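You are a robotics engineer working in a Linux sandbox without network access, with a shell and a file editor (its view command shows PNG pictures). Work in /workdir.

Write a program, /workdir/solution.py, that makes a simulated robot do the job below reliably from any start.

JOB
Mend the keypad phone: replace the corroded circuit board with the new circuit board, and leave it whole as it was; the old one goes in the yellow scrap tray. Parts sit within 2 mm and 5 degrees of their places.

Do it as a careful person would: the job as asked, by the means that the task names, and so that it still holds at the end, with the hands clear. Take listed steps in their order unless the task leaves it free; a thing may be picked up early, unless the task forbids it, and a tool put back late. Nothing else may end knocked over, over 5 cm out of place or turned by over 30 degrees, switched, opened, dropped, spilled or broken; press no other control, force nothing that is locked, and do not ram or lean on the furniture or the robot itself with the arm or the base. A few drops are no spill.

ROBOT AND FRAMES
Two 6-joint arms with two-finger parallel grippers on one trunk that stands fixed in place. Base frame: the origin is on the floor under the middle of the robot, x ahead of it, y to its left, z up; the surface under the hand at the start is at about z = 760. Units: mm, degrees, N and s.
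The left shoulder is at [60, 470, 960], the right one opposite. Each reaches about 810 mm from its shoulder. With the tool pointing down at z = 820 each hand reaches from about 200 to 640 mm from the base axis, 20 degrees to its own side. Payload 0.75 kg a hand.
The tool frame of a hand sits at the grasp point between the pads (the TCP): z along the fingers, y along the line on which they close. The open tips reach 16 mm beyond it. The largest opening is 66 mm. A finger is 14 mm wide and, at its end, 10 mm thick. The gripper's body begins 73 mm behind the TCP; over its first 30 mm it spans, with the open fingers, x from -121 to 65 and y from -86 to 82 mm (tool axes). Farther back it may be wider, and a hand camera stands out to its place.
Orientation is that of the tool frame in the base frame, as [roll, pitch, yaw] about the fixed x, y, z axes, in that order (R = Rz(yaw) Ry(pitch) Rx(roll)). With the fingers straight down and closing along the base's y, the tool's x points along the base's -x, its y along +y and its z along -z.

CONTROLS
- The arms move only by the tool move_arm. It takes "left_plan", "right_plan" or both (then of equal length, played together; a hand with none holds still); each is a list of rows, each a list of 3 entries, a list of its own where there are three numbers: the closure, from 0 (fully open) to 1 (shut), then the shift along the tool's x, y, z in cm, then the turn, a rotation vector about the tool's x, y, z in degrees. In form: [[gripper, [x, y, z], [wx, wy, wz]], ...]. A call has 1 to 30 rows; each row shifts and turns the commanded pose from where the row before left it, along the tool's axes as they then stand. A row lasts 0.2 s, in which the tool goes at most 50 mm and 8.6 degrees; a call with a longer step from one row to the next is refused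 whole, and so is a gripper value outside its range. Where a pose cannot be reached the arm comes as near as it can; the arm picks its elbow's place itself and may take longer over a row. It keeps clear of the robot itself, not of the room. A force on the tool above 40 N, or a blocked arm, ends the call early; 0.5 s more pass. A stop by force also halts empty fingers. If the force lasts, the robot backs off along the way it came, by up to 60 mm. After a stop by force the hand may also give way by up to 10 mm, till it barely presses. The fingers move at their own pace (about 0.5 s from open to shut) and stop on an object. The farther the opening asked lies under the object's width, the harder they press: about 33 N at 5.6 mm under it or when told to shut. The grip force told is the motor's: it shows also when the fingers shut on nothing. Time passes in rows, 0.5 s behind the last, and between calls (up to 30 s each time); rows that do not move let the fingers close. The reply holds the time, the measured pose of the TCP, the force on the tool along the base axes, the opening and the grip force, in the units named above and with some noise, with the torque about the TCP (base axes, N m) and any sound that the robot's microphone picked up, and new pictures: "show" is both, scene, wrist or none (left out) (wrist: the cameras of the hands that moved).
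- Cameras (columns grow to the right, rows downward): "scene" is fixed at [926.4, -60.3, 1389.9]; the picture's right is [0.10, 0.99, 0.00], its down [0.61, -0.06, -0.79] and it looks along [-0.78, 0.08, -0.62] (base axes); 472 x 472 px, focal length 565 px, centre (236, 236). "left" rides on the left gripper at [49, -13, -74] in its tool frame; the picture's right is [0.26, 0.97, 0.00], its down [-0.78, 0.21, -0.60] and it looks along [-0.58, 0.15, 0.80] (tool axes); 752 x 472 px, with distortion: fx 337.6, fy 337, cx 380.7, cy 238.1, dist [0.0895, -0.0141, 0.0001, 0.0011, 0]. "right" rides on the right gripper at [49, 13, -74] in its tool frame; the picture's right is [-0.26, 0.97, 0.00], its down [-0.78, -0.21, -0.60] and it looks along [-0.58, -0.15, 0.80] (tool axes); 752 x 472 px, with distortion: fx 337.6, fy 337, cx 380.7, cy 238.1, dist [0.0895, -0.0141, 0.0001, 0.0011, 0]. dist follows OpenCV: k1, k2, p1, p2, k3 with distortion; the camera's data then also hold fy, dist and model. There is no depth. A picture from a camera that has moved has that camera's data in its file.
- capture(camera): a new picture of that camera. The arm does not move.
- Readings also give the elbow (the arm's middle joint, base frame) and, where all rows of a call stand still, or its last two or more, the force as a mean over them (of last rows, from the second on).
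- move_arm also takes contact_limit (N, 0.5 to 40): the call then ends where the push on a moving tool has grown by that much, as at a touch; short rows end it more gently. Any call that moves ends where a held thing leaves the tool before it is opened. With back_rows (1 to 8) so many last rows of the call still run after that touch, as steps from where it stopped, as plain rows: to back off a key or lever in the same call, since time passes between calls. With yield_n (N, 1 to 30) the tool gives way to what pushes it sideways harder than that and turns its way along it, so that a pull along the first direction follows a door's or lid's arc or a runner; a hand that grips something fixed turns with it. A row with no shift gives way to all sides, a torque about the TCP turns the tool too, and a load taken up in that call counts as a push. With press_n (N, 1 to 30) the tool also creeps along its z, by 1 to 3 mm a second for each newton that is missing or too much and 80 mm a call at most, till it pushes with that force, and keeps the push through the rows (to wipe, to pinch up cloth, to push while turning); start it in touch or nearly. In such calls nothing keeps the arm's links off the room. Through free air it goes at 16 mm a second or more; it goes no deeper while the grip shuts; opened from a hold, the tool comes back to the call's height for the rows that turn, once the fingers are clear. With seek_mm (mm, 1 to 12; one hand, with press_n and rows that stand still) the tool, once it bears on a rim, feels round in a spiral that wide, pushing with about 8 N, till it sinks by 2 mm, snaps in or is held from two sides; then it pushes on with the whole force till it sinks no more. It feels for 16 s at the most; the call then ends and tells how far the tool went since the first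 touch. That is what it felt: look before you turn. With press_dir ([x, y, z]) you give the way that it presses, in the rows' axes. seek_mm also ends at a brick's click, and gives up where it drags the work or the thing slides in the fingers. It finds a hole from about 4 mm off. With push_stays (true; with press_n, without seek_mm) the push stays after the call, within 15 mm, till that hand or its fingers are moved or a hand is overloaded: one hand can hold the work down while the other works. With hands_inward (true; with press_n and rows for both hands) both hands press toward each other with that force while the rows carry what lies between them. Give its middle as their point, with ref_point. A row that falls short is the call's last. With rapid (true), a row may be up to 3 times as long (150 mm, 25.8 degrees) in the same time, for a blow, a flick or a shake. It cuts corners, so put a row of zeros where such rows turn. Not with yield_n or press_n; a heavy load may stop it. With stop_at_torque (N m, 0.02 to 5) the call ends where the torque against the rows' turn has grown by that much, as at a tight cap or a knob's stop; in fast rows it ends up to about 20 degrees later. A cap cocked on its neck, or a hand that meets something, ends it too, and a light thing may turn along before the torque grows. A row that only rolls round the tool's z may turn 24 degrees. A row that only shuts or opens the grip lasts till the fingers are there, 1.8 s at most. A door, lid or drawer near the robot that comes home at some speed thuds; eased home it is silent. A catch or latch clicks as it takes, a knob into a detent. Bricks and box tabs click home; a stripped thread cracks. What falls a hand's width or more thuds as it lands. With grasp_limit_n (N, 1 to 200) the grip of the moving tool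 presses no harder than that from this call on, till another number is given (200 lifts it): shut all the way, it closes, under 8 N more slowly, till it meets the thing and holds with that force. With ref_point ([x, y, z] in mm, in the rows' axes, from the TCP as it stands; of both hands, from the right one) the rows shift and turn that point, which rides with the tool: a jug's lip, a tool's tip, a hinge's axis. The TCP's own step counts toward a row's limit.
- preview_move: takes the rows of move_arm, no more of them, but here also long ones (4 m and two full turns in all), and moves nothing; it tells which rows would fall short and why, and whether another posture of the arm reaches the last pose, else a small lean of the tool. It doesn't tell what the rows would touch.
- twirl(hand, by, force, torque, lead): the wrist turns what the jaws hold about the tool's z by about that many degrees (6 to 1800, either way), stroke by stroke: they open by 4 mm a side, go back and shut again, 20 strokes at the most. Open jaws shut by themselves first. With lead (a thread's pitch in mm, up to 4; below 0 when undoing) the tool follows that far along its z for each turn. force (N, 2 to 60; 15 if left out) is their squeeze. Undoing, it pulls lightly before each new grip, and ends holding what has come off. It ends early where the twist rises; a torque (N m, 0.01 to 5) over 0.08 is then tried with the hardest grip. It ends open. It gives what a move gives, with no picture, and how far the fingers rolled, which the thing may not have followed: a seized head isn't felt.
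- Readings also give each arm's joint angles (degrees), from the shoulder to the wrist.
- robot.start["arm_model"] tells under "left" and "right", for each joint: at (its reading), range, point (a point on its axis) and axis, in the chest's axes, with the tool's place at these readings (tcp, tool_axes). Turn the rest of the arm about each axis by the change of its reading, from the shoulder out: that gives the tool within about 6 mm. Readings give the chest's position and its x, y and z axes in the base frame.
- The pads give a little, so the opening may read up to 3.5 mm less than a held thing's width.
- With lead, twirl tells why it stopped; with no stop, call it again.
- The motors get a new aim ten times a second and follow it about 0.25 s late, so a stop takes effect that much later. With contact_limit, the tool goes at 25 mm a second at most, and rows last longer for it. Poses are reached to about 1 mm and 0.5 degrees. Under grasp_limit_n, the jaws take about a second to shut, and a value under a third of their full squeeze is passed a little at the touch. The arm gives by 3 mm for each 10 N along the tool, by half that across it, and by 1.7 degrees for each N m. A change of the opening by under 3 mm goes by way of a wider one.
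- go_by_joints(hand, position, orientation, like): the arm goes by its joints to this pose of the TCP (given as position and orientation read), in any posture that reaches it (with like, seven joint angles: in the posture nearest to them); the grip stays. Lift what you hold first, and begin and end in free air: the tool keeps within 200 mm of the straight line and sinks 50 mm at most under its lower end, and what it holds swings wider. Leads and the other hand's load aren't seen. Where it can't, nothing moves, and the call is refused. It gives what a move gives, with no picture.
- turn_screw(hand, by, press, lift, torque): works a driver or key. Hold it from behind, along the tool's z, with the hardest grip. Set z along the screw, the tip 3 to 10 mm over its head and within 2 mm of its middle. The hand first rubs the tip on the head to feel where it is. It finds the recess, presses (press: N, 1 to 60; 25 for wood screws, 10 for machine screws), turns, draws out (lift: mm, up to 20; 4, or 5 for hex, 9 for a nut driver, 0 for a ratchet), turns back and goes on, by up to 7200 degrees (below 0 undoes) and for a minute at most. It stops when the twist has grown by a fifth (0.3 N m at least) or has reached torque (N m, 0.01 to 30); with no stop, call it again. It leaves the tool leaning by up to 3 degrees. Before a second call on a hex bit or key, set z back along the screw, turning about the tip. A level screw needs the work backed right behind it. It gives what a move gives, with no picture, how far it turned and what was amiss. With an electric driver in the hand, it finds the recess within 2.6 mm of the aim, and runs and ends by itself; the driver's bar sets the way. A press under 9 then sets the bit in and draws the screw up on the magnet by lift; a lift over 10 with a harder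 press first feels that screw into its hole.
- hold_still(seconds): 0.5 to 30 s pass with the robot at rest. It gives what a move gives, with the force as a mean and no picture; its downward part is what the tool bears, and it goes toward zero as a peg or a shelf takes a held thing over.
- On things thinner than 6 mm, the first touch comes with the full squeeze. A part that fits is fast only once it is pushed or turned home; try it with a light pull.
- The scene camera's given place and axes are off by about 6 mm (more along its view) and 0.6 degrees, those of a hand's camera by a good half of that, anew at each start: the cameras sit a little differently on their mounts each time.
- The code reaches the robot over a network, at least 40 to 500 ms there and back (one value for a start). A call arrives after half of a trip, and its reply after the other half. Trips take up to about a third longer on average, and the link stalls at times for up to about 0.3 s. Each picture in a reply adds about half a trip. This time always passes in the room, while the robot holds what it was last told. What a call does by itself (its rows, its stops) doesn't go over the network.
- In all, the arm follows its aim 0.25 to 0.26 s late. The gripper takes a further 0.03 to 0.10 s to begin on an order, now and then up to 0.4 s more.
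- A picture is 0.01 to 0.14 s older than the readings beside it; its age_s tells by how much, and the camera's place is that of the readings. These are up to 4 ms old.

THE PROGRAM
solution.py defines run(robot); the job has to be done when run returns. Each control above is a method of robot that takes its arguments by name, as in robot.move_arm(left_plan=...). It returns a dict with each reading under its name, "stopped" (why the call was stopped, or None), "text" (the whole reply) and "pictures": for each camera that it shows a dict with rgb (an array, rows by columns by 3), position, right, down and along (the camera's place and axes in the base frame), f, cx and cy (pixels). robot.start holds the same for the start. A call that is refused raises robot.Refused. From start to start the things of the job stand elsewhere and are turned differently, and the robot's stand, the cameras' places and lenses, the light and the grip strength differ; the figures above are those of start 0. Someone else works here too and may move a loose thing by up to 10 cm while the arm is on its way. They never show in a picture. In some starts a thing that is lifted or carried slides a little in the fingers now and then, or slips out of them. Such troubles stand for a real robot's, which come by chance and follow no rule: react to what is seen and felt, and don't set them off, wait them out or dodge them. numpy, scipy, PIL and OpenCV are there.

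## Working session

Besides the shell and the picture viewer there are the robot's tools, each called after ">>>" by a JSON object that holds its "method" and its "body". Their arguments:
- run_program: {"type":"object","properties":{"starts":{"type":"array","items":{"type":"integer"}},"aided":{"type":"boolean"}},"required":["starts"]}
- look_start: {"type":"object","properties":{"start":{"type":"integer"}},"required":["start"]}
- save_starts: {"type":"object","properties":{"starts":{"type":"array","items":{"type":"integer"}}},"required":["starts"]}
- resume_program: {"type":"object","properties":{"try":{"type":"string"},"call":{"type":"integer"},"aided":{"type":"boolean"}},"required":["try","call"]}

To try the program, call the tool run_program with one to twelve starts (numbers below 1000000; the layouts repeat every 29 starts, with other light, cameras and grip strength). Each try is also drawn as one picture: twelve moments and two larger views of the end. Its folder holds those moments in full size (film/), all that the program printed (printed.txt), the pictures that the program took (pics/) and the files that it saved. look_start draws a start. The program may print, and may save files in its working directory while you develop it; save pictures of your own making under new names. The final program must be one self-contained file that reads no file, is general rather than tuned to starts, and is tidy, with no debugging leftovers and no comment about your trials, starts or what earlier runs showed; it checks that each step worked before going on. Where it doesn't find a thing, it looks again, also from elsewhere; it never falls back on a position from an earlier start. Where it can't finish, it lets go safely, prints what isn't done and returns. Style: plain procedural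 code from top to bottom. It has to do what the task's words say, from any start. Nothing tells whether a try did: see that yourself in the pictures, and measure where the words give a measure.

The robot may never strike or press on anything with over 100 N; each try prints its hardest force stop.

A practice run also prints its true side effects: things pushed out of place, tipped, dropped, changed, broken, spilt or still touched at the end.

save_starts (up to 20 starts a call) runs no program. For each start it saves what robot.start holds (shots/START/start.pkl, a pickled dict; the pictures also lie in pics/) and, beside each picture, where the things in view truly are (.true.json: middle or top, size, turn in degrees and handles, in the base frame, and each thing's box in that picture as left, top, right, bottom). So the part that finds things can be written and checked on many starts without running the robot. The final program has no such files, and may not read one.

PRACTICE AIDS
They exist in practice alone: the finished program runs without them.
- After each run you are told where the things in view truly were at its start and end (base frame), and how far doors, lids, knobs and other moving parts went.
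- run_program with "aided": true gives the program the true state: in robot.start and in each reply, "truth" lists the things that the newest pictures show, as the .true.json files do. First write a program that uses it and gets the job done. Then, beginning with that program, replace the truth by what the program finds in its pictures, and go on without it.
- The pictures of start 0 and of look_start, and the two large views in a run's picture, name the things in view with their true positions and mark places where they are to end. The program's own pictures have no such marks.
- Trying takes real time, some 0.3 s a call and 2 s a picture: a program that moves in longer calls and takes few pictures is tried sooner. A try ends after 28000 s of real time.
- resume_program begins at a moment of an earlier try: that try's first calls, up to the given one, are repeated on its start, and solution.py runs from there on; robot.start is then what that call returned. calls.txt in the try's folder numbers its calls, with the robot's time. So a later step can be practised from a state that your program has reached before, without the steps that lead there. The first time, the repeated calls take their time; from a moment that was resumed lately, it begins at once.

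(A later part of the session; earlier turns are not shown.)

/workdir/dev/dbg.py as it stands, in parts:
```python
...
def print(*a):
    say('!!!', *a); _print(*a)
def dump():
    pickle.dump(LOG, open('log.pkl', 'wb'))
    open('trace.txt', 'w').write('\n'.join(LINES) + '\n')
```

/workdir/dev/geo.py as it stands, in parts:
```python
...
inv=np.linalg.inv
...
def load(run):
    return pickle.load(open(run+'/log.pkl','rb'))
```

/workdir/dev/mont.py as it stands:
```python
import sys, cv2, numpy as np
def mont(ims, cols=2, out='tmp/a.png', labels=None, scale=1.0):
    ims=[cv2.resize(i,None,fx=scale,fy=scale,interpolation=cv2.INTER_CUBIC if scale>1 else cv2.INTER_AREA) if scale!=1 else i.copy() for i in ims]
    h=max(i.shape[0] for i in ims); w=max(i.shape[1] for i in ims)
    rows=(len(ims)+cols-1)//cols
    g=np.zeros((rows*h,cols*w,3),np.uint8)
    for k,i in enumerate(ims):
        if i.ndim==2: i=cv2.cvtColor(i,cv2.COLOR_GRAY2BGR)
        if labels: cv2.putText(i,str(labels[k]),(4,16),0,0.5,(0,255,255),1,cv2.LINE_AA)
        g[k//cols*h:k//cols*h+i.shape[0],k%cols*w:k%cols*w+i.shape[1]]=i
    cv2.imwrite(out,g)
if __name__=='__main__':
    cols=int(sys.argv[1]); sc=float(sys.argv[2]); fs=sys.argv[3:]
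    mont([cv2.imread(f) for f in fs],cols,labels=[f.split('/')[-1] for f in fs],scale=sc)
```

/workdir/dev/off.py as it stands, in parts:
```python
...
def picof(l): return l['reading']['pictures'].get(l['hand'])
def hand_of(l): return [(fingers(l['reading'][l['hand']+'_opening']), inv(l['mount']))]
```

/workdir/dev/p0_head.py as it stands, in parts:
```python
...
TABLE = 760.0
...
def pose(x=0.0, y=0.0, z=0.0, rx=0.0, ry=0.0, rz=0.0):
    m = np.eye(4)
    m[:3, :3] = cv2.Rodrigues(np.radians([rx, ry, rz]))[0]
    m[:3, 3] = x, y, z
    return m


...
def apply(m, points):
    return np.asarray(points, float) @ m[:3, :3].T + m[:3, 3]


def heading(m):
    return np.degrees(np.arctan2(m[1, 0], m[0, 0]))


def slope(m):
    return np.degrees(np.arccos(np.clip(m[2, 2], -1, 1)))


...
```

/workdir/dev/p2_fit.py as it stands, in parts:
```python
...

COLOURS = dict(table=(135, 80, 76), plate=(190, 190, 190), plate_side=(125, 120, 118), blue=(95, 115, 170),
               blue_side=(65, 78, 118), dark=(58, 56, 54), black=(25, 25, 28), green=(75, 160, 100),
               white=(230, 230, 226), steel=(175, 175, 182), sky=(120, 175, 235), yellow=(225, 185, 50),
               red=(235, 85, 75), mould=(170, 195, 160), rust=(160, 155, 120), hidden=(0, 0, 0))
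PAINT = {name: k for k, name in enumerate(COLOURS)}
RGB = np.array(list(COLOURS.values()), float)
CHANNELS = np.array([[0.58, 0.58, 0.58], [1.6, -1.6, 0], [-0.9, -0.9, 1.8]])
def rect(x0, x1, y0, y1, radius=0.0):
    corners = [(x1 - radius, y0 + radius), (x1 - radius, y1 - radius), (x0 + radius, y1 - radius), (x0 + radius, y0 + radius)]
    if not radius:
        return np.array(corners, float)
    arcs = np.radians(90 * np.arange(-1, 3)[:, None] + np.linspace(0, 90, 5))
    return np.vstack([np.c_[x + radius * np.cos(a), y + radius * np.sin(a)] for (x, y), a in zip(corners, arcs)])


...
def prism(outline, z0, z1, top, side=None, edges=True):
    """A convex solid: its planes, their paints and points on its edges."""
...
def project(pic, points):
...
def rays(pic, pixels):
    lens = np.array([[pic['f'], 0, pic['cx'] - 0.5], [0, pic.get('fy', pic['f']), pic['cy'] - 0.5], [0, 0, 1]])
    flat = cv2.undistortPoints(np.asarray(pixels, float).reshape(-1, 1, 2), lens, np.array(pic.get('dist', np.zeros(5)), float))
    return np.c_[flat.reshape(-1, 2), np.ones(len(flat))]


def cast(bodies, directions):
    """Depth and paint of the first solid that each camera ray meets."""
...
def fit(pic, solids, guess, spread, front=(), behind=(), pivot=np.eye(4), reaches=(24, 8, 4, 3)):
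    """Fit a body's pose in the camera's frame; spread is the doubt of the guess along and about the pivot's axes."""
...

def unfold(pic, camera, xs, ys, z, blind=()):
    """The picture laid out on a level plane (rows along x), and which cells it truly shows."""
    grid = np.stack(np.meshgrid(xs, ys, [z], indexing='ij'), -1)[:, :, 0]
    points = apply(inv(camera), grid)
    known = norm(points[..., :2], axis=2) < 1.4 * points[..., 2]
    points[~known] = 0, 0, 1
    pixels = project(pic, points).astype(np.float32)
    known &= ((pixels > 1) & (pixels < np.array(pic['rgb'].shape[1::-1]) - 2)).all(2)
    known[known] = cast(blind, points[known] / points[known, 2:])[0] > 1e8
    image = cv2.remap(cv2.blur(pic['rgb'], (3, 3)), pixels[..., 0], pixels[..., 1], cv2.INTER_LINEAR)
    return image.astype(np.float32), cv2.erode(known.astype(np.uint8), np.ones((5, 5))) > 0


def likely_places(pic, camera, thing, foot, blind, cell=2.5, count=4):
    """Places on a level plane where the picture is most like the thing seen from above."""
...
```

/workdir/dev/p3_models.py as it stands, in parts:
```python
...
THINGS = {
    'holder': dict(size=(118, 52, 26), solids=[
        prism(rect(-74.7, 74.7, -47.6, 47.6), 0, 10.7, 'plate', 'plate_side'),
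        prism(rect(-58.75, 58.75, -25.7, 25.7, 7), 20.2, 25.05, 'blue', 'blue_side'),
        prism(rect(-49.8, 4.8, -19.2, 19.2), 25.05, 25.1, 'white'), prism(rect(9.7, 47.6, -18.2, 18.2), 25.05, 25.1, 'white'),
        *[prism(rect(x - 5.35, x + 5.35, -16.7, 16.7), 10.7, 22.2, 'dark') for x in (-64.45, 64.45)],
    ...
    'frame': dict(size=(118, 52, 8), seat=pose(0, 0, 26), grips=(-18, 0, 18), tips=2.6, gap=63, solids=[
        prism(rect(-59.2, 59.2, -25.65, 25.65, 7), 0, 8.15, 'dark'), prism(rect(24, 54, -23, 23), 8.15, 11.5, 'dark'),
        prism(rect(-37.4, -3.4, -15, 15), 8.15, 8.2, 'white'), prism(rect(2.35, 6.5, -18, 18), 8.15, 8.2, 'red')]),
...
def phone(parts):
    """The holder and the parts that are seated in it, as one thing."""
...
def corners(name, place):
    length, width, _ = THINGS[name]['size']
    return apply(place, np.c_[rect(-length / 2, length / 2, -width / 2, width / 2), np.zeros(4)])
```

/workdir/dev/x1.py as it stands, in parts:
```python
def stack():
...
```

```bash
cd /workdir; cat runs/027_start1/trace.txt | cut -c1-230
```

```text
PLAN frame seat left -18 0 direct 0.0
  0  273 l look   [-39.6   3.7  83.6  -1.2   0.5   0.1] F [ 1. -1.  0.] o 63.3   fra 0.93/3 frame moved 5 slope 1.4
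  1  276 l take23 [ 1.8 -1.1 22.8 -0.1  0.1  0.5] F [-2.  2.  0.] o 63.3   fra 0.93/1 
  2  278 l take0  [ 1.7 -1.7  0.3  0.  -0.4  0.2] F [-1.  0.  0.] o 63.3   fra 0.90/1 
  3  280 l grip   [325.1  39.7 807.4   1.    0.1  -0.1] F [0. 0. 0.] o 51.2   
  4  283 l lift   [325.1  39.6 820.4   1.    0.1  -0.1] F [ 2. -3.  0.] o 51.2   fra 0.86/1 [ 1.6  0.  -0.2  0.7  0.2 -0.7]
  5  287 l seat8  [0.  1.  8.5 0.2 0.2 0.2] F [-1.  0.  0.] o 51.2   fra 0.91/1 hol 0.87/1 fra 0.90/1 hol 0.91/1 
  6  290 l seat3  [ 0.7 -0.7  3.1 -0.2  0.6  0.2] F [ 0.  0. -1.] o 51.2   fra 0.89/1 hol 0.90/1 
  7  292 l seat3  [ 0.  -1.   2.8 -0.1  0.   0.2] F [ 2. -3.  2.] o 51.2   fra 0.89/1 hol 0.90/1 
  8  294 l seat3  [ 0.4 -1.2  2.6  0.3 -0.3  0.1] F [ 2. -3.  1.] o 51.2   fra 0.89/1 hol 0.91/1 
  9  296 l seat3  [-0.7  0.1  2.6 -0.1  0.2 -0.2] F [ 0. -1. -1.] o 51.2   fra 0.91/1 hol 0.90/1 
 10  298 l seat3  [-0.6  0.   2.8 -0.3  0.2 -0.2] F [-1.  1. -1.] o 51.2   fra 0.89/1 hol 0.90/1 
 11  304 l check  [-0.4 -0.6  1.9 -0.3 -0.3  0.4] F [ 2. -2.  0.] o 63.1   fra 0.93/1 hol 0.95/1 frame 0.9 [2.3 2.  1.5 1.7]
PLAN frame seat left -18 0 direct 0.0
 12  306 l look   [-34.9   2.5  84.2  -0.2   0.    0. ] F [-1.  1.  0.] o 63.1   fra 0.94/3 frame moved 0 slope 0.4
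 13  309 l take23 [ 0.4  0.  24.7 -0.2  0.1  0.3] F [0. 1. 0.] o 63.1   fra 0.93/1 
 14  312 l take0  [ 1.2 -1.3  2.3  0.  -0.7  0.1] F [ 0.  0. -1.] o 63.1   fra 0.89/1 
 15  314 l take0  [ 0.1 -0.9  1.7 -0.1 -0.1  0.1] F [ 1. -1.  0.] o 63.1   fra 0.88/1 
 16  316 l grip   [321.2  43.9 810.2  -0.2   0.3  -0.3] F [0. 0. 0.] o 51.0   
 17  318 l lift   [320.8  44.5 824.8   0.1   0.5  -0.3] F [-2.  3. -1.] o 51.0   fra 0.91/1 [ 0.2  0.2  1.5 -0.2  0.7 -0. ]
 18  323 l seat8  [ 1.8 -4.  13.7 -1.  -0.9 -0.2] F [ 2. -2.  0.] o 51.0   fra 0.91/1 hol 0.91/1 fra 0.90/1 hol 0.91/1 
 19  325 l seat8  [0.6 0.1 8.2 0.2 0.  0. ] F [ 2. -3.  0.] o 51.0   fra 0.92/1 hol 0.91/1 
 20  328 l seat3  [-0.4  0.1  3.1 -0.4  1.   0.1] F [0. 0. 0.] o 50.9   fra 0.87/1 hol 0.91/1 
 21  334 l check  [-0.6 -0.3  1.2 -0.2 -0.2  0.3] F [ 3. -3.  0.] o 63.1   fra 0.92/1 hol 0.95/1 frame 0.8 [1.5 1.3 0.9 1.1]
 22  336 l over   [ 1.8 -0.1 10.2  0.   0.1  0.1] F [ 2. -3.  1.] o 26.8   fra 0.92/1 [-0.7 -1.6  0.4 -0.  -0.   0.3]
    heard: snap 339
 23  339 l press  [ 2.3 -0.4  0.3 -0.4 -0.3  0.1] F [-2.  2.  3.] o 27.1 stopped in row 8 (  fra 0.91/1 [ 0.1 -1.7  0.1 -0.  -0.4  0.2]
 24  343 l check  [-0.3 -0.2 -0.2  0.1 -0.5  0.3] F [ 1.  1. -1.] o 63.1   fra 0.94/1 hol 0.94/1 frame 0.5 [ 0.3  0.3 -0.6 -0.7]
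 25  346 l over   [ 0.  -0.8 10.   0.1 -0.1  0.1] F [ 0.  1. -1.] o 26.8   fra 0.92/1 [-0.3 -0.7 -1.2  0.2 -0.2  0.3]
 26  349 l press  [ 1.1 -2.4 -2.9 -0.2 -0.4  0.1] F [-2.  3.  6.] o 27.1 stopped in row 10   fra 0.91/1 [ 0.3 -1.  -0.6  0.2 -0.5  0.2]
 27  354 l check  [ 0.  -0.1 -0.5  0.  -0.7  0.2] F [ 2. -2.  0.] o 62.7   fra 0.91/1 hol 0.95/1 frame 0.3 [ 0.1  0.2 -1.2 -1.2]
 28  356 l over   [-0.1 -1.2 10.5 -0.2 -0.1  0. ] F [0. 0. 0.] o 26.9   fra 0.92/1 [-0.3 -1.7 -0.4  0.1 -0.3  0.2]
 29  360 l press  [ 0.3 -1.9 -2.4 -0.5 -0.3  0. ] F [-2.  2.  7.] o 27.4 stopped in row 12   fra 0.90/1 [-0.1 -1.5 -0.2  0.2 -0.4  0.1]
 30  364 l check  [-0.2 -0.2 -0.2  0.2 -0.5  0.3] F [ 1. -1. -1.] o 63.1   fra 0.93/1 hol 0.94/1 frame 0.5 [ 0.2  0.5 -0.6 -0.9]
PLAN battery seat left 0 0 direct 0.3
 31  368 l look   [-20.3   1.5  84.1   0.1   0.    0.2] F [ 1. -2. -1.] o 50.1   bat 0.90/3 battery moved 1 slope 0.3
 32  371 l take23 [-0.6 -1.3 25.7 -0.4  0.1 -0.1] F [0. 0. 0.] o 50.1   bat 0.92/1 
 33  374 l take0  [-0.4 -0.1  0.7  0.3 -0.1 -0.1] F [-3.  3.  0.] o 50.1   bat 0.92/1 
 34  375 l grip   [451.9 132.5 781.7   0.4   0.2  59.6] F [1. 0. 0.] o 39.0   
 35  378 l lift   [450.3 133.8 794.    0.9   0.4  59.8] F [-1.  0. -1.] o 39.0   bat 0.91/1 [-0.4  0.2  0.8  0.3 -0.  -0.1]
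 36  385 l seat8  [ 0.8  0.6 10.2  0.1 -0.2  0. ] F [-1.  1.  0.] o 39.0   bat 0.87/1 hol 0.91/1 bat 0.88/1 hol 0.88/1 
 37  387 l seat3  [ 0.6 -0.3  6.3 -0.4 -0.1  0. ] F [ 0.  2. -1.] o 39.0   bat 0.89/1 hol 0.87/1 
 38  390 l seat3  [ 0.5  0.8  2.7 -0.1 -0.1  0. ] F [-1.  1.  0.] o 39.0   bat 0.91/1 hol 0.87/1 
 39  392 l seat3  [ 0.1  0.8  2.9  0.  -0.1  0.1] F [0. 1. 0.] o 39.0   bat 0.90/1 hol 0.89/1 
 40  394 l seat3  [-0.1  0.6  3.6  0.1  0.1 -0.3] F [0. 0. 0.] o 39.0   bat 0.89/1 hol 0.87/1 
 41  396 l seat3  [ 0.8  0.1  4.5 -0.2 -0.1  0.1] F [-1.  0. -1.] o 39.0   bat 0.90/1 hol 0.90/1 
 42  398 l seat3  [ 0.9 -0.5  4.7 -0.3  0.   0.2] F [-2.  3.  0.] o 39.0   bat 0.91/1 hol 0.87/1 
 43  400 l seat3  [ 1.5 -0.6  4.8 -0.3 -0.2  0.1] F [ 0. -1. -1.] o 39.0   bat 0.91/1 hol 0.87/1 
 44  403 l seat3  [ 0.8 -0.3  3.2 -0.1  0.   0.1] F [0. 0. 0.] o 39.0   bat 0.91/1 hol 0.86/1 
 45  405 l seat3  [ 0.6 -0.6  3.1 -0.1  0.  -0.1] F [0. 0. 0.] o 39.0   bat 0.91/1 hol 0.86/1 
 46  411 l check  [ 0.  -0.3  0.4 -0.2  0.3  0.3] F [ 2. -4.  0.] o 49.9   bat 0.88/1 hol 0.95/1 battery 0.4 [0.3 0.1 0.5 0.6]
PLAN cover seat left -18 0 direct 0.0
 47  415 l look   [-33.   -0.5  87.2  -1.1  -0.7   0.1] F [ 0. -1.  0.] o 63.8   cov 0.94/3 cover moved 1 slope 0.6
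 48  418 l take24 [-0.4 -1.1 24.3 -0.4  0.  -0.1] F [0. 0. 0.] o 63.8   cov 0.93/1 
 49  421 l take0  [ 1.2 -1.3  1.8  0.1 -0.2  0.1] F [ 2. -2. -1.] o 63.8   cov 0.92/1 
 50  423 l take0  [ 0.7 -2.   1.6  0.1 -0.1 -0.3] F [-2.  1.  0.] o 63.8   cov 0.92/1 
 51  424 l take0  [ 0.2 -0.9  1.7 -0.1  0.  -0.3] F [0. 1. 0.] o 63.8   cov 0.94/1 
 52  426 l grip   [435.5 275.1 782.9  -0.1   0.  -30.6] F [0. 0. 0.] o 52.4   
 53  429 l lift   [433.9 275.9 795.5   0.    0.5 -30.5] F [ 1. -1. -1.] o 52.4   cov 0.88/1 [ 0.4 -0.1  1.5 -0.1 -0.2 -0.5]
 54  436 l seat8  [ 2.  -0.1  9.2  0.2 -0.5 -0.1] F [ 0.  0. -1.] o 52.4   cov 0.91/1 hol 0.84/1 cov 0.92/1 hol 0.89/1 
 55  438 l seat3  [ 0.1  0.3  2.6  0.3 -0.2 -0.2] F [ 1. -2.  0.] o 52.4   cov 0.91/1 hol 0.90/1 
 56  444 l check  [-0.6  0.1  1.9  0.3  0.3 -0.3] F [ 1. -1.  0.] o 64.3   cov 0.93/1 hol 0.95/1 cover 0.7 [1.5 1.7 2.3 2. ]
 57  447 l over   [ 0.4  0.6 10.7  0.2  0.   0.1] F [0. 0. 0.] o 26.4   cov 0.89/1 [-0.4 -0.6  1.8  0.1  0.2 -0.2]
    heard: snap 450
 58  450 l press  [ 1.4 -1.  -1.  -0.3 -0.4  0.1] F [-1.  2.  3.] o 26.7 stopped in row 9 (  cov 0.89/1 [-0.2 -0.8  0.7  0.1  0.2 -0.2]
 59  454 l check  [-0.5 -0.2  0.8  0.1  0.3 -0.3] F [ 1. -1.  1.] o 62.3   cov 0.93/1 hol 0.95/1 cover 0.7 [0.4 0.5 1.1 1. ]
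 60  457 l over   [ 1.4  0.  12.   0.1 -0.1  0. ] F [-1.  3.  0.] o 26.3   cov 0.90/1 [-0.5 -1.3  0.7  0.   0.2 -0.3]
 61  460 l press  [ 1.7 -1.  -1.9 -0.1 -0.2  0. ] F [-1.  0.  7.] o 26.7 stopped in row 10   cov 0.89/1 [-0.8 -1.2 -0.1  0.1  0.2 -0.2]
 62  465 l check  [-0.6 -0.2  0.8  0.1  0.3 -0.3] F [-1.  1. -1.] o 62.6   cov 0.94/1 hol 0.95/1 cover 0.7 [0.4 0.5 1.2 1.1]
 63  467 l over   [-0.6  0.5 10.9  0.   0.   0. ] F [0. 0. 1.] o 26.3   cov 0.89/1 [ 0.2 -1.8  1.   0.   0.2 -0.1]
 64  471 l press  [-0.4 -1.9 -1.1 -0.4 -0.2 -0.1] F [-2.  1.  6.] o 26.8 stopped in row 11   cov 0.89/1 [-0.7 -2.4  0.6  0.   0.2 -0.3]
 65  476 l check  [-0.6 -0.3  0.8  0.2  0.3 -0.2] F [-1.  2. -1.] o 62.6   cov 0.93/1 hol 0.95/1 cover 0.7 [0.4 0.6 1.2 1. ]
```

```bash
cd /workdir; ls runs | tail -22; cat > tmp/c1.py <<'E'
exec(open('/workdir/dev/off.py').read())
import glob, collections
L=pickle.load(open('/workdir/runs/027_start1/log.pkl','rb'))
print([ (k,v) for k,v in L[23]['reading'].items() if k not in('pictures','text') and not k.startswith(('left','right','chest'))])
S=collections.defaultdict(list)
for f in sorted(glob.glob('runs/02[347]_start*/log.pkl')):
    L=pickle.load(open(f,'rb'))
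    print(f,len(L),collections.Counter(l['tag'][:4] for l in L).most_common(8), 'fits' in L[0])
E
python tmp/c1.py; cat dev/e11.py | head -50
```

```text
018_start0
019_start0
020_start0
021_start0
022_start0
023_start1
023_start10
023_start13
023_start16
023_start17
023_start18
023_start22
023_start24
023_start26
023_start28
023_start3
023_start6
024_start1
024_start6
025_start1
026_start1
027_start1
[('stopped', "stopped in row 8 (left hand): the force on the tool changed by as much as was asked; the commanded pose now lies on the row's line, as far along as the tool got"), ('time', 338.9), ('heard', 'snap'), ('stopped in row 8 (left hand)', "the force on the tool changed by as much as was asked; the commanded pose now lies on the row's line, as far along as the tool got")]
runs/023_start1/log.pkl 11 [('rest', 4), ('star', 2), ('surv', 2), ('boar', 2), ('tray', 1)] False
runs/023_start10/log.pkl 11 [('rest', 4), ('star', 2), ('surv', 2), ('boar', 2), ('tray', 1)] False
runs/023_start13/log.pkl 11 [('rest', 4), ('star', 2), ('surv', 2), ('boar', 2), ('tray', 1)] False
runs/023_start16/log.pkl 11 [('rest', 4), ('star', 2), ('surv', 2), ('boar', 2), ('tray', 1)] False
runs/023_start17/log.pkl 11 [('rest', 4), ('star', 2), ('surv', 2), ('boar', 2), ('tray', 1)] False
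runs/023_start18/log.pkl 11 [('rest', 4), ('star', 2), ('surv', 2), ('boar', 2), ('tray', 1)] False
runs/023_start22/log.pkl 11 [('rest', 4), ('star', 2), ('surv', 2), ('boar', 2), ('tray', 1)] False
runs/023_start24/log.pkl 11 [('rest', 4), ('star', 2), ('surv', 2), ('boar', 2), ('tray', 1)] False
runs/023_start26/log.pkl 11 [('rest', 4), ('star', 2), ('surv', 2), ('boar', 2), ('tray', 1)] False
runs/023_start28/log.pkl 11 [('rest', 4), ('star', 2), ('surv', 2), ('boar', 2), ('tray', 1)] False
runs/023_start3/log.pkl 11 [('rest', 4), ('star', 2), ('surv', 2), ('boar', 2), ('tray', 1)] False
runs/023_start6/log.pkl 11 [('rest', 4), ('star', 2), ('surv', 2), ('boar', 2), ('tray', 1)] False
runs/024_start1/log.pkl 95 [('take', 22), ('seat', 20), ('look', 13), ('grip', 8), ('lift', 8), ('chec', 8), ('surv', 6), ('adju', 4)] True
runs/024_start6/log.pkl 38 [('take', 11), ('look', 4), ('grip', 4), ('lift', 4), ('lowe', 4), ('chec', 4), ('surv', 3), ('adju', 2)] True
runs/027_start1/log.pkl 66 [('seat', 21), ('take', 11), ('chec', 10), ('over', 6), ('pres', 6), ('look', 4), ('grip', 4), ('lift', 4)] True

def run(robot):
    arms = {h: make_arm(robot, h) for h in ('left', 'right')}
    T = {t['name']: t for t in robot.start['truth'] if 'centre' in t}
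    c = T['keypad phone holder']['centre']
    try:
        for arm in arms.values():
            keep(arm, 'start', truth=T)
            move(arm, pose(290, 330 * arm['side'], 1020) @ DOWN, show=True); keep(arm, 'rest')
            grip(arm, .45, 3, show=True); keep(arm, 'rest40'); arm['grip'] = 0
        for arm in arms.values():
            move(arm, pose(300, 130 * arm['side'], 1000) @ DOWN, show=True); keep(arm, 'survey')
            if arm['side'] > 0:
                b = T['new circuit board']
                for flip in (0, 180):
                    g = pose(*b['centre'], rz=b['yaw'] + 90 + flip)
                    if inverse(arm, g @ pose(-35, 0, 85) @ DOWN) is not None:
                        move(arm, g @ pose(-35, 0, 85) @ DOWN, show=True); keep(arm, 'board')
                        move(arm, g @ pose(-20, 0, 50) @ DOWN, show=True); keep(arm, 'board')
                        move(arm, g @ pose(-20, 0, 110) @ DOWN)
                        break
            else:
                move(arm, pose(c[0] - 35, c[1] - 165, 860) @ DOWN, show=True); keep(arm, 'tray')
            move(arm, pose(290, 330 * arm['side'], 1020) @ DOWN)
    finally:
        dump()
```

```bash
cd /workdir; cat > tmp/c1.py <<'E'
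exec(open('/workdir/dev/off.py').read())
import glob, collections
names=list(COLOURS)
for f in sorted(glob.glob('runs/02[47]_start*/log.pkl')):
    L=pickle.load(open(f,'rb')); S=collections.defaultdict(list)
    for l in L:
        pic=picof(l)
        if pic is None: continue
        for n,ft in l['fits']:
            if ft['score']<0.65: continue
            sol=(phone(l['seated']) if n=='holder' else THINGS[n])['solids']
            px=np.stack(np.meshgrid(np.arange(5,745,5),np.arange(5,465,5)),-1).reshape(-1,2)
            d,p=cast([(sol,ft['seen'])]+hand_of(l),rays(pic,px))
            c=pic['rgb'][px[:,1],px[:,0]]
            for k in np.unique(p):
                if (p==k).sum()>8: S[(n if k else '',names[k])].append(np.median(c[p==k],0))
    print(f)
    for k in sorted(S):
        if k[1]!='hidden': print('  ',k,len(S[k]),*np.percentile(S[k],[10,50,90],axis=0).round().astype(int), COLOURS[k[1]])
E
python tmp/c1.py
```

```text
runs/024_start1/log.pkl
   ('', 'table') 115 [130  90  79] [143 104  90] [159 116 102] (135, 80, 76)
   ('battery', 'red') 4 [238 135 124] [250 156 144] [255 207 196] (235, 85, 75)
   ('battery', 'white') 6 [136 117  99] [238 235 230] [254 254 252] (230, 230, 226)
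   ('cover', 'black') 2 [36 18 19] [86 60 58] [137 103  96] (25, 25, 28)
   ('cover', 'blue') 2 [115 137 182] [122 143 188] [129 149 194] (95, 115, 170)
   ('cover', 'blue_side') 1 [ 69  70 104] [ 69  70 104] [ 69  70 104] (65, 78, 118)
   ('frame', 'dark') 41 [91 89 85] [97 95 90] [116 113 106] (58, 56, 54)
   ('frame', 'red') 41 [236 138 126] [250 146 136] [253 158 146] (235, 85, 75)
   ('frame', 'white') 41 [237 234 232] [252 249 248] [255 255 255] (230, 230, 226)
   ('holder', 'black') 4 [23 26 31] [29 32 44] [35 41 57] (25, 25, 28)
   ('holder', 'blue') 40 [91 90 87] [ 98 102  98] [111 135 172] (95, 115, 170)
   ('holder', 'blue_side') 34 [57 68 93] [ 66  78 104] [ 94 103 135] (65, 78, 118)
   ('holder', 'dark') 44 [74 72 68] [84 82 79] [100  99  92] (58, 56, 54)
   ('holder', 'green') 24 [86 84 80] [92 90 86] [106 102  97] (75, 160, 100)
   ('holder', 'mould') 6 [204 214 170] [216 224 181] [232 241 194] (170, 195, 160)
   ('holder', 'plate') 47 [156 155 151] [180 180 173] [215 216 209] (190, 190, 190)
   ('holder', 'plate_side') 11 [130 121 112] [148 136 127] [168 154 146] (125, 120, 118)
   ('holder', 'red') 7 [245 136 124] [253 147 133] [253 152 139] (235, 85, 75)
   ('holder', 'steel') 41 [136 134 129] [232 231 226] [254 254 248] (175, 175, 182)
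   ('holder', 'white') 35 [190 143 130] [245 166 152] [255 254 253] (230, 230, 226)
   ('new board', 'dark') 6 [131 138 124] [138 150 132] [142 154 134] (58, 56, 54)
   ('new board', 'green') 9 [ 68 141  84] [ 78 149  88] [101 182 113] (75, 160, 100)
   ('new board', 'white') 9 [252 249 249] [255 254 253] [255 255 254] (230, 230, 226)
   ('old board', 'dark') 3 [147 148 153] [161 162 166] [161 162 167] (58, 56, 54)
   ('old board', 'mould') 4 [186 195 153] [198 206 162] [201 213 169] (170, 195, 160)
   ('rest', 'sky') 1 [141  76  67] [141  76  67] [141  76  67] (120, 175, 235)
   ('tray', 'yellow') 4 [156 108  75] [200 190 105] [221 205 137] (225, 185, 50)
runs/024_start6/log.pkl
   ('', 'table') 33 [129  81  64] [137  94  78] [150 107  93] (135, 80, 76)
   ('battery', 'red') 2 [243 148 137] [248 154 144] [254 160 150] (235, 85, 75)
   ('battery', 'white') 2 [242 244 237] [248 249 245] [254 254 253] (230, 230, 226)
   ('cover', 'black') 2 [22 14 19] [74 56 56] [126  98  93] (25, 25, 28)
   ('cover', 'blue') 2 [ 73  98 146] [ 76 102 151] [ 78 106 156] (95, 115, 170)
   ('cover', 'blue_side') 1 [ 78  81 107] [ 78  81 107] [ 78  81 107] (65, 78, 118)
   ('frame', 'dark') 1 [83 83 80] [83 83 80] [83 83 80] (58, 56, 54)
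   ('frame', 'red') 1 [235 144 134] [235 144 134] [235 144 134] (235, 85, 75)
   ('frame', 'white') 1 [241 245 239] [241 245 239] [241 245 239] (230, 230, 226)
   ('holder', 'black') 6 [24 26 32] [33 40 44] [58 67 86] (25, 25, 28)
   ('holder', 'blue') 12 [ 82 107 142] [ 90 116 162] [119 142 189] (95, 115, 170)
   ('holder', 'blue_side') 8 [59 73 98] [ 73  85 114] [ 86 100 139] (65, 78, 118)
   ('holder', 'dark') 13 [76 79 75] [85 86 83] [101 102  98] (58, 56, 54)
   ('holder', 'mould') 4 [163 175 141] [173 186 150] [184 197 158] (170, 195, 160)
   ('holder', 'plate') 18 [175 172 168] [192 198 192] [202 209 204] (190, 190, 190)
   ('holder', 'plate_side') 4 [115 109 102] [153 146 141] [164 159 154] (125, 120, 118)
   ('holder', 'red') 6 [240 136 125] [248 148 136] [255 153 142] (235, 85, 75)
   ('holder', 'steel') 12 [174 176 170] [188 192 186] [212 217 212] (175, 175, 182)
   ('holder', 'white') 6 [247 252 247] [251 254 254] [255 255 255] (230, 230, 226)
   ('new board', 'green') 1 [177 128 117] [177 128 117] [177 128 117] (75, 160, 100)
   ('new board', 'white') 1 [176 127 117] [176 127 117] [176 127 117] (230, 230, 226)
   ('old board', 'dark') 3 [121 127 116] [122 128 116] [134 140 128] (58, 56, 54)
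   ('old board', 'mould') 4 [150 162 128] [158 170 136] [172 184 145] (170, 195, 160)
   ('rest', 'sky') 1 [200 166 155] [200 166 155] [200 166 155] (120, 175, 235)
   ('tray', 'yellow') 4 [158 120  66] [170 160  70] [196 179  90] (225, 185, 50)
runs/027_start1/log.pkl
   ('', 'table') 101 [134  94  82] [143 105  91] [152 113  99] (135, 80, 76)
   ('battery', 'red') 16 [248 128 115] [253 147 135] [255 155 142] (235, 85, 75)
   ('battery', 'white') 16 [246 242 233] [251 248 242] [255 255 254] (230, 230, 226)
   ('cover', 'black') 19 [15  6 11] [23 22 27] [133 105  98] (25, 25, 28)
   ('cover', 'blue') 19 [103 124 164] [110 133 174] [127 144 186] (95, 115, 170)
   ('cover', 'blue_side') 13 [ 76  77 107] [ 88  93 132] [ 99 108 150] (65, 78, 118)
   ('frame', 'dark') 31 [95 92 88] [102  99  94] [113 110 104] (58, 56, 54)
   ('frame', 'red') 31 [234 126 113] [247 147 136] [254 155 144] (235, 85, 75)
   ('frame', 'white') 31 [238 235 233] [252 249 246] [255 255 255] (230, 230, 226)
   ('holder', 'blue') 16 [95 93 89] [100  98  94] [107 104  99] (95, 115, 170)
   ('holder', 'blue_side') 19 [50 62 84] [60 71 94] [ 77  82 109] (65, 78, 118)
   ('holder', 'dark') 35 [72 70 68] [ 96 116 111] [135 132 166] (58, 56, 54)
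   ('holder', 'green') 16 [90 88 84] [95 93 89] [114 110 104] (75, 160, 100)
   ('holder', 'plate') 35 [160 160 154] [179 178 170] [191 190 182] (190, 190, 190)
   ('holder', 'plate_side') 10 [139 128 120] [143 133 124] [146 135 127] (125, 120, 118)
   ('holder', 'red') 19 [140 154 184] [249 246 239] [255 255 253] (235, 85, 75)
   ('holder', 'steel') 35 [138 136 129] [236 236 231] [252 251 247] (175, 175, 182)
   ('holder', 'white') 35 [115 133 134] [246 157 188] [255 254 251] (230, 230, 226)
```

```bash
cd /workdir; python - <<'E'
import re
p='dev/p2_fit.py'; s=open(p).read()
s=s.replace("""COLOURS = dict(table=(135, 80, 76), plate=(190, 190, 190), plate_side=(125, 120, 118), blue=(95, 115, 170),
               blue_side=(65, 78, 118), dark=(58, 56, 54), black=(25, 25, 28), green=(75, 160, 100),
               white=(230, 230, 226), steel=(175, 175, 182), sky=(120, 175, 235), yellow=(225, 185, 50),
               red=(235, 85, 75), mould=(170, 195, 160), rust=(160, 155, 120), hidden=(0, 0, 0))""",
"""COLOURS = dict(table=(138, 88, 80), plate=(190, 190, 190), plate_side=(125, 120, 118), blue=(95, 118, 168),
               blue_side=(65, 78, 114), dark=(62, 60, 58), grey=(88, 87, 84), black=(25, 25, 28), green=(75, 155, 95),
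               white=(238, 238, 234), steel=(185, 185, 188), sky=(120, 175, 235), yellow=(225, 185, 50),
               red=(242, 125, 112), mould=(175, 192, 155), hidden=(0, 0, 0))""")
s=s.replace('''def unfold(''','''def likeness(pic, thing, seen, front, behind):
    """How well the colours on and round a thing agree with the picture, and how much of it the picture shows."""
    length, width, height = thing['size']
    xs, ys = np.linspace(-1, 1, 30) * (length / 2 + 10), np.linspace(-1, 1, 18) * (width / 2 + 10)
    points = apply(seen, np.stack(np.meshgrid(xs, ys, [height]), -1).reshape(-1, 3))
    points = points[(points[:, 2] > 15) & (norm(points[:, :2], axis=1) < 1.5 * points[:, 2])]
    pixels, directions = project(pic, points).round().astype(int), points / points[:, 2:]
    depth, paint = cast([(thing['solids'], seen), *front], directions)
    paint[depth > 1e8] = cast(behind, directions[depth > 1e8])[1]
    shown = ((pixels >= 0) & (pixels < pic['rgb'].shape[1::-1])).all(1) & (paint != PAINT['hidden'])
    if shown.sum() < 20:
        return 0.0, 0.0
    expected, found = RGB[paint[shown]] @ CHANNELS.T, pic['rgb'][pixels[shown, 1], pixels[shown, 0]] @ CHANNELS.T
    expected, found = expected - expected.mean(0), found - found.mean(0)
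    return (expected * found).sum() / (norm(expected) * norm(found) + 1), shown.sum() / (len(xs) * len(ys))


def unfold(''')
open(p,'w').write(s)
p='dev/p3_models.py'; s=open(p).read()
s=s.replace("0, 8.15, 'dark'), prism(rect(24, 54, -23, 23), 8.15, 11.5, 'dark')","0, 8.15, 'grey'), prism(rect(24, 54, -23, 23), 8.15, 11.5, 'grey')")
open(p,'w').write(s)
E
cat > tmp/c2.py <<'E'
exec(open('/workdir/dev/off.py').read())
import glob, time
def place_of(l,n):
    if n in l['seated']: return l['places']['holder']@THINGS[n]['seat']
    return l['places'].get(n)
R=[]
f=sys.argv[1]
L=pickle.load(open(f+'/log.pkl','rb'))
for k,l in enumerate(L):
    pic=picof(l)
    if pic is None or l['tag'] not in('survey','look','check','adjust') or l['holds'] or (f.endswith('024_start1') and k>88): continue
    eye=l['tool']@l['mount']; front=hand_of(l)
    for name in ('cover','battery','frame','old board','new board','tray','rest'):
        if name in l['seated']: continue
        thing=THINGS[name]
        behind=[(THINGS[o]['solids'],inv(eye)@place_of(l,o)) for o in THINGS if o!=name and place_of(l,o) is not None]
        true=place_of(l,name)
        for foot in (2,):
          for place in likely_places(pic,eye,thing,TABLE+foot,front):
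            for turn in (0,180):
                seen=inv(eye)@place@pose(rz=turn); far=np.clip(12*pic['f']/norm(seen[:3,3]),8,40).round()
                ft=fit(pic,thing['solids'],seen,(7,7,9,8,8,6),front,behind,reaches=(far,max(far//3,6),4,3))
                if ft['score']<0.45: continue
                P=eye@ft['seen']; lk,vis=likeness(pic,thing,ft['seen'],front,behind)
                d=norm((P-true)[:2,3]); a=abs(heading(inv(true)@P))
                R.append((k,name,ft['score'],lk,vis,P[2,3]-TABLE,slope(P),d,a,norm(ft['seen'][:3,3])))
pickle.dump(R,open('tmp/R_%s.pkl'%f.split('/')[-1],'wb'))
E
(time python tmp/c2.py runs/024_start1) 2>&1 | tail -3 & (python tmp/c2.py runs/024_start6; python tmp/c2.py runs/027_start1); wait
cat > tmp/c3.py <<'E'
import pickle,glob,numpy as np
R=[r for f in glob.glob('/workdir/tmp/R_*.pkl') for r in pickle.load(open(f,'rb'))]
for name in sorted({r[1] for r in R}):
    A=np.array([r[2:] for r in R if r[1]==name])
    pos=(A[:,5]<25)&((A[:,6]<15)|(name in('tray','rest'))&(A[:,6]>165)); flip=(A[:,5]<25)&~pos; neg=A[:,5]>=25
    print(name)
    for t,m in (('pos',pos),('flip',flip),('neg',neg)):
        m=m&(A[:,0]>0.55)
        if m.any(): print('  ',t,m.sum(),'score',np.percentile(A[m,0],[0,10,50,90,100]).round(2),'like',np.percentile(A[m,1],[0,10,50,90,100]).round(2),'vis',np.percentile(A[m,2],[0,10,50,100]).round(2),'z',np.percentile(A[m,3],[0,10,50,90,100]).round(0))
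E
python tmp/c3.py
```

```text
real	4m52.325s
user	4m46.026s
sys	0m1.835s
battery
   pos 21 score [0.83 0.85 0.87 0.89 0.92] like [0.71 0.72 0.77 0.93 0.94] vis [0.72 0.97 0.98 1.  ] z [-1. -1.  0.  1.  4.]
   flip 22 score [0.56 0.58 0.65 0.66 0.7 ] like [0.58 0.67 0.73 0.81 0.83] vis [0.76 0.96 0.98 1.  ] z [-7. -0.  0.  1.  3.]
   neg 66 score [0.56 0.58 0.66 0.76 0.83] like [0.15 0.47 0.6  0.67 0.81] vis [0.41 0.83 1.   1.  ] z [-18.  -3.   0.   8.  16.]
cover
   pos 13 score [0.56 0.88 0.92 0.94 0.94] like [0.7  0.8  0.92 0.94 0.94] vis [0.59 0.64 0.89 1.  ] z [0. 0. 2. 4. 6.]
   flip 13 score [0.56 0.77 0.87 0.9  0.93] like [0.68 0.78 0.89 0.91 0.91] vis [0.59 0.64 0.89 1.  ] z [-1.  0.  3.  6.  6.]
   neg 73 score [0.57 0.62 0.73 0.8  0.83] like [0.31 0.42 0.83 0.85 0.87] vis [0.46 0.61 0.71 1.  ] z [-22.  -7.  -3.   5.   7.]
frame
   pos 18 score [0.7  0.81 0.94 0.95 0.95] like [0.67 0.74 0.83 0.84 0.85] vis [0.99 0.99 1.   1.  ] z [-2. -0. 26. 27. 28.]
   flip 6 score [0.55 0.56 0.62 0.65 0.65] like [0.14 0.15 0.18 0.28 0.3 ] vis [0.99 1.   1.   1.  ] z [-3. -2.  2. 15. 23.]
   neg 9 score [0.55 0.55 0.58 0.61 0.65] like [0.6  0.6  0.64 0.65 0.65] vis [0.87 0.87 0.89 0.9 ] z [26. 26. 27. 28. 28.]
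new board
   pos 14 score [0.77 0.81 0.89 0.93 0.94] like [0.58 0.63 0.79 0.9  0.93] vis [0.51 0.6  0.95 1.  ] z [ 0.  2.  6. 12. 25.]
   flip 13 score [0.56 0.57 0.64 0.78 0.8 ] like [0.5  0.54 0.68 0.81 0.84] vis [0.48 0.59 0.98 1.  ] z [ 0.  1.  6. 10. 23.]
   neg 4 score [0.61 0.62 0.69 0.77 0.77] like [0.29 0.3  0.37 0.43 0.43] vis [1. 1. 1. 1.] z [-10.  -9.  -5.  -4.  -3.]
old board
   neg 35 score [0.56 0.57 0.61 0.65 0.66] like [0.26 0.55 0.72 0.74 0.76] vis [0.49 0.65 0.74 1.  ] z [-11.  -2.   2.   6.  21.]
rest
   pos 10 score [0.78 0.82 0.87 0.94 0.94] like [0.66 0.68 0.86 0.9  0.9 ] vis [0.54 0.54 0.97 1.  ] z [-13.  -9.  -4.   3.   3.]
   neg 151 score [0.55 0.58 0.76 0.91 0.92] like [0.17 0.39 0.76 0.91 0.94] vis [0.3  0.6  0.84 1.  ] z [-28.  -3.   2.   7.  14.]
tray
   pos 16 score [0.87 0.87 0.89 0.92 0.93] like [0.56 0.58 0.74 0.81 0.83] vis [0.44 0.45 0.74 1.  ] z [-4. -3. -0.  3.  5.]
   flip 2 score [0.71 0.71 0.71 0.71 0.71] like [-0.02 -0.02 -0.02 -0.02 -0.02] vis [0.42 0.42 0.42 0.42] z [7. 7. 7. 7. 7.]
   neg 4 score [0.59 0.6  0.69 0.77 0.77] like [0.64 0.65 0.7  0.76 0.76] vis [0.43 0.43 0.51 0.58] z [-4. -4. -2.  1.  2.]
```

```bash
cd /workdir; python - <<'E'
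import pickle,glob,numpy as np
for f in glob.glob('/workdir/tmp/R_*.pkl'):
    R=pickle.load(open(f,'rb')); print(f)
    for name in ('battery','cover','rest','tray','old board'):
        seen=set()
        for r in sorted([r for r in R if r[1]==name and r[7]>25 and r[2]>.62],key=lambda r:-r[2]*r[3]):
            if r[0] in seen: continue
            seen.add(r[0]); print('  ',r[0],r[1],np.round(r[2:],2).tolist())
            if len(seen)>2: break
E
```

```text
/workdir/tmp/R_024_start6.pkl
   37 battery [0.62, 0.72, 0.86, 10.14, 4.93, 381.03, 0.13, 300.86]
   19 battery [0.69, 0.64, 1.0, 2.45, 6.28, 183.83, 6.02, 284.96]
   27 battery [0.65, 0.61, 0.97, -3.16, 2.56, 454.15, 91.89, 332.89]
   28 cover [0.73, 0.7, 0.53, 3.33, 18.97, 251.62, 60.64, 234.54]
   12 cover [0.63, 0.53, 1.0, 5.89, 6.26, 231.36, 121.44, 390.87]
   27 cover [0.83, 0.39, 0.99, -2.35, 0.5, 259.06, 120.06, 158.32]
   12 rest [0.79, 0.94, 0.55, 0.22, 0.22, 252.3, 120.67, 314.04]
   19 rest [0.77, 0.87, 0.55, 2.56, 1.69, 244.3, 120.9, 187.71]
   11 rest [0.71, 0.86, 1.0, -17.5, 4.05, 257.49, 120.53, 172.12]
   0 tray [0.77, 0.76, 0.43, 1.81, 10.52, 34.85, 93.57, 305.46]
/workdir/tmp/R_024_start1.pkl
   64 battery [0.76, 0.62, 1.0, 0.59, 0.97, 148.31, 60.91, 178.16]
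   87 battery [0.74, 0.61, 1.0, 0.72, 1.14, 149.07, 61.13, 179.61]
   29 battery [0.75, 0.61, 1.0, 5.76, 13.02, 79.08, 174.8, 288.52]
   77 cover [0.81, 0.87, 0.71, 5.65, 15.32, 170.34, 41.48, 235.56]
   12 cover [0.82, 0.86, 0.74, 5.86, 14.71, 173.44, 41.53, 239.69]
   65 cover [0.8, 0.87, 0.7, 3.74, 15.44, 170.99, 41.38, 236.68]
   12 rest [0.91, 0.91, 0.76, 1.42, 4.23, 301.53, 16.95, 246.5]
   48 rest [0.9, 0.91, 0.66, 1.01, 3.17, 300.69, 16.7, 218.42]
   77 rest [0.91, 0.91, 0.74, 1.49, 3.52, 300.77, 16.73, 242.12]
   65 old board [0.63, 0.75, 0.79, 1.87, 9.46, 301.07, 10.07, 244.9]
   76 old board [0.65, 0.71, 0.67, 2.78, 10.19, 301.51, 9.36, 221.57]
   48 old board [0.64, 0.72, 0.74, 6.0, 11.42, 298.43, 9.27, 217.23]
/workdir/tmp/R_027_start1.pkl
   27 battery [0.73, 0.81, 1.0, -14.45, 11.6, 142.72, 120.06, 191.55]
   21 battery [0.76, 0.62, 1.0, 1.0, 1.32, 149.04, 60.76, 176.22]
   30 battery [0.76, 0.61, 1.0, -0.21, 0.96, 148.49, 60.71, 177.46]
   0 cover [0.81, 0.87, 0.7, 2.52, 16.25, 170.96, 41.44, 239.22]
   12 cover [0.81, 0.86, 0.71, 4.39, 15.69, 171.23, 41.45, 237.21]
   59 cover [0.79, 0.85, 0.65, -3.63, 19.33, 123.32, 11.62, 228.72]
   46 rest [0.9, 0.92, 0.66, 1.42, 4.13, 301.09, 16.44, 227.12]
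   12 rest [0.91, 0.91, 0.74, 1.99, 3.92, 301.36, 163.47, 241.78]
   59 rest [0.9, 0.91, 0.64, 1.95, 3.74, 301.23, 163.56, 224.38]
   0 old board [0.65, 0.76, 0.78, 6.29, 11.1, 298.77, 9.69, 240.92]
   27 old board [0.66, 0.73, 0.66, 5.86, 11.46, 299.72, 8.78, 217.55]
   30 old board [0.65, 0.72, 0.65, 5.03, 11.14, 300.46, 8.95, 219.57]
```

```bash
cd /workdir; cat > tmp/g1.py <<'E'
exec(open('/workdir/dev/off.py').read())
ims=[]
for f in sys.argv[1:]:
    L=pickle.load(open(f+'/log.pkl','rb'))
    l=[l for l in L if 'ground' in l][-1]; g=l['ground']
    im=np.array([[90,90,90],[255,255,255],[0,0,160]],np.uint8)[g]
    X,Y=np.meshgrid(np.arange(150,700,2.5),np.arange(-650,650,2.5),indexing='ij')
    for s in (470,-470): im[np.abs(np.hypot(X-60,Y-s)-585)<1.3]=(0,160,0)
    im[(X%100==0)&(Y%10==0)]=(200,100,0); im[(Y%100==0)&(X%10==0)]=(200,100,0)
    for n,p in L[-1]['places'].items():
        o=corners(n,p); cv2.polylines(im,[((o[:,1::-1]-[-650,150])/2.5).round().astype(np.int32)],True,(255,0,255))
    ims.append(im[::-1,::-1].copy())
mont(ims,1,scale=2,labels=sys.argv[1:])
E
python tmp/g1.py runs/024_start6 runs/024_start1
```

```text
(no output)
```

View /workdir/tmp/a.png

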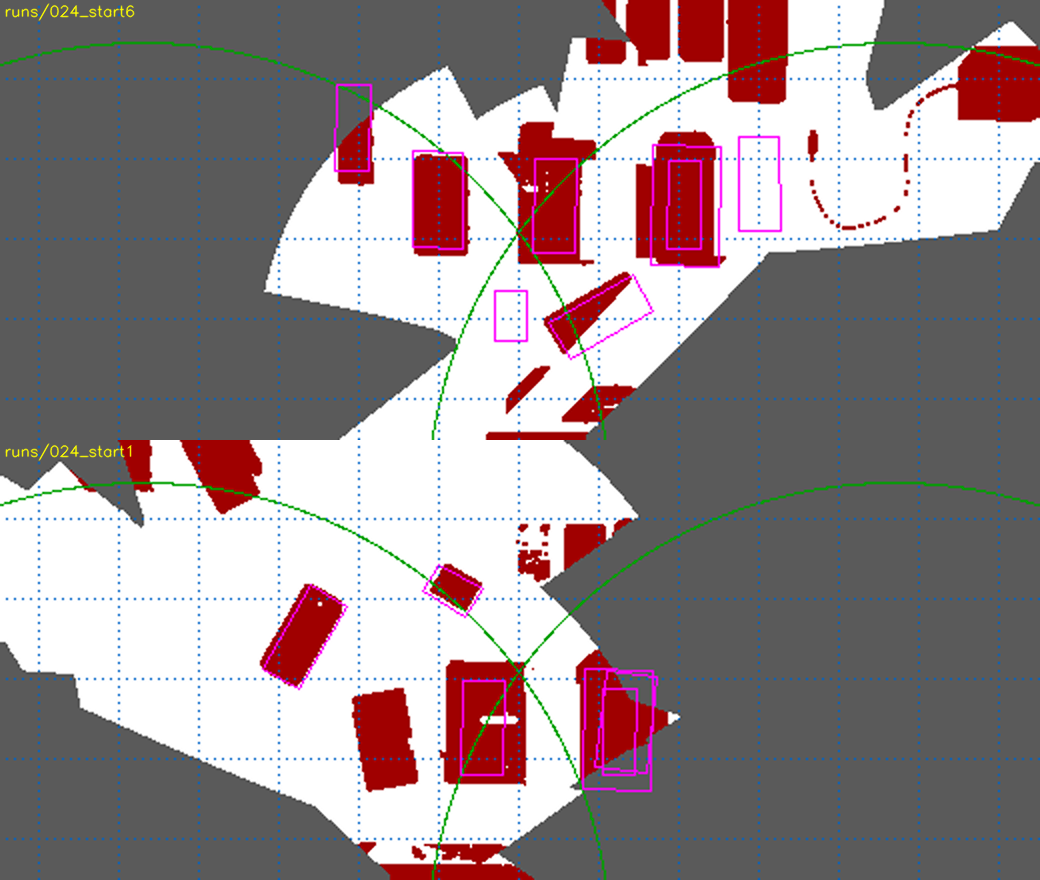

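```bash
cd /workdir; cat > tmp/v2.py <<'E'
exec(open('/workdir/dev/off.py').read())
L=pickle.load(open('runs/024_start6/log.pkl','rb'))
S=[l for l in L if l['tag']=='survey']
ims=[picof(l)['rgb'][:,:,::-1] for l in S[:2]]
for l in S[:2]:
    im,kn=unfold(picof(l),l['tool']@l['mount'],np.arange(50,640,1.25),np.arange(-470,470,1.25),TABLE,hand_of(l))
    im[~kn]=0; im=im.astype(np.uint8); im[40::80,::6]=255
    ims.append(im[::-1,::-1,::-1].copy())
mont(ims,2)
E
python tmp/v2.py
```

```text
(no output)
```

View /workdir/tmp/a.png

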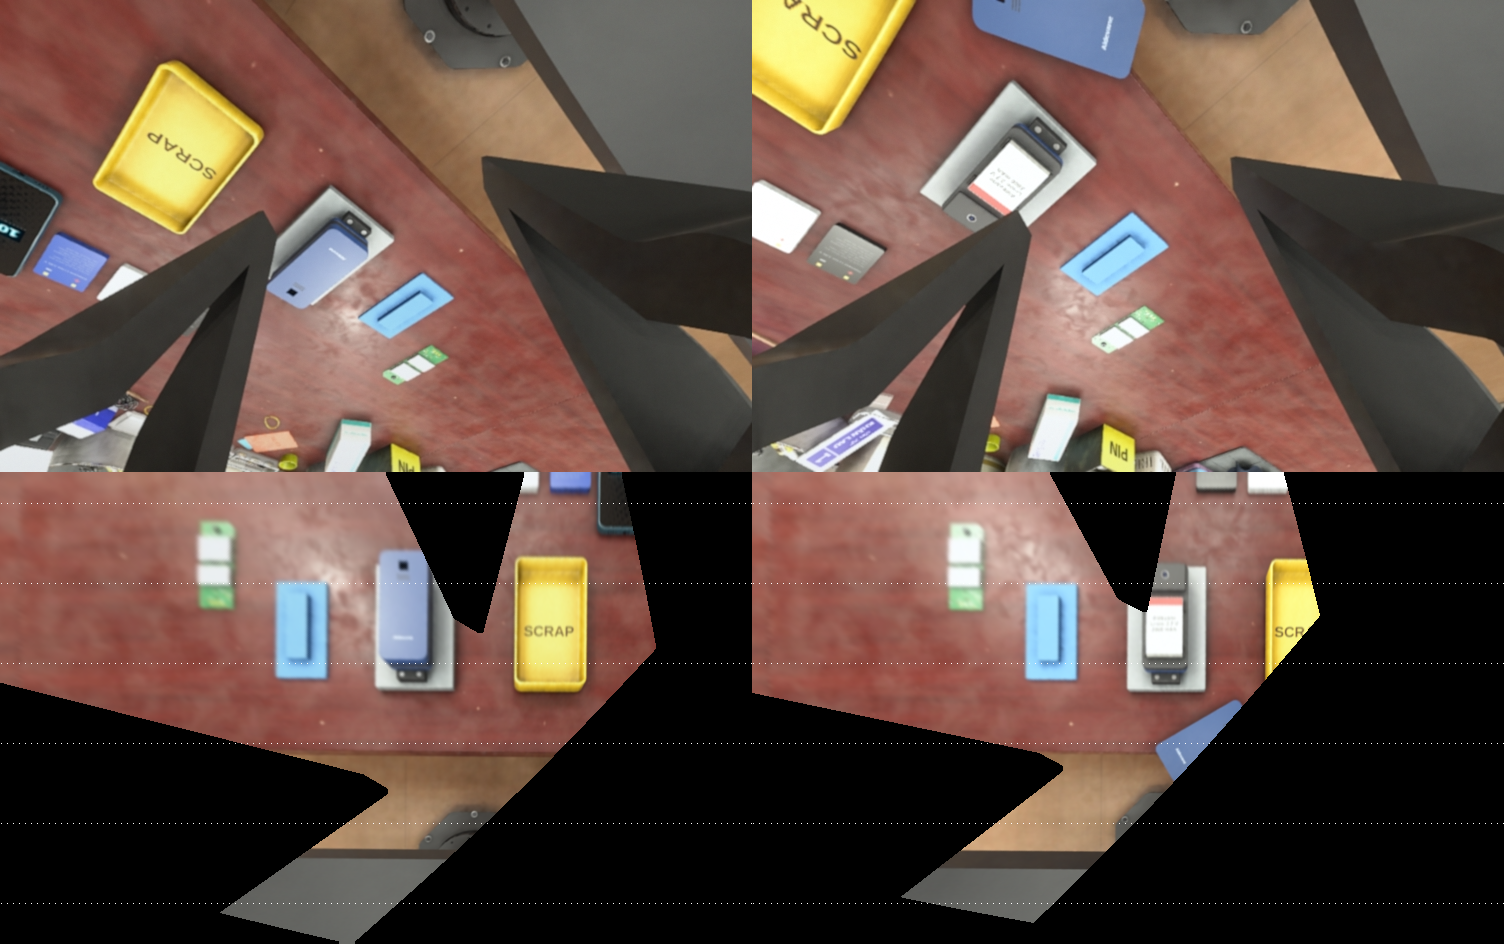

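```bash
cd /workdir; cat > tmp/v3.py <<'E'
exec(open('/workdir/dev/off.py').read())
D=pickle.load(open('tmp/D.pkl','rb'))
print(type(D), list(D)[:3] if isinstance(D,dict) else len(D))
k=list(D)[0]; v=D[k]; print(type(v), v[0].keys() if isinstance(v,list) else v.keys())
E
python tmp/v3.py
```

```text
<class 'dict'> [1, 3, 6]
<class 'list'> dict_keys(['tag', 'hand', 'reading', 'tool', 'mount', 'offset', 'aim', 'truth'])
```

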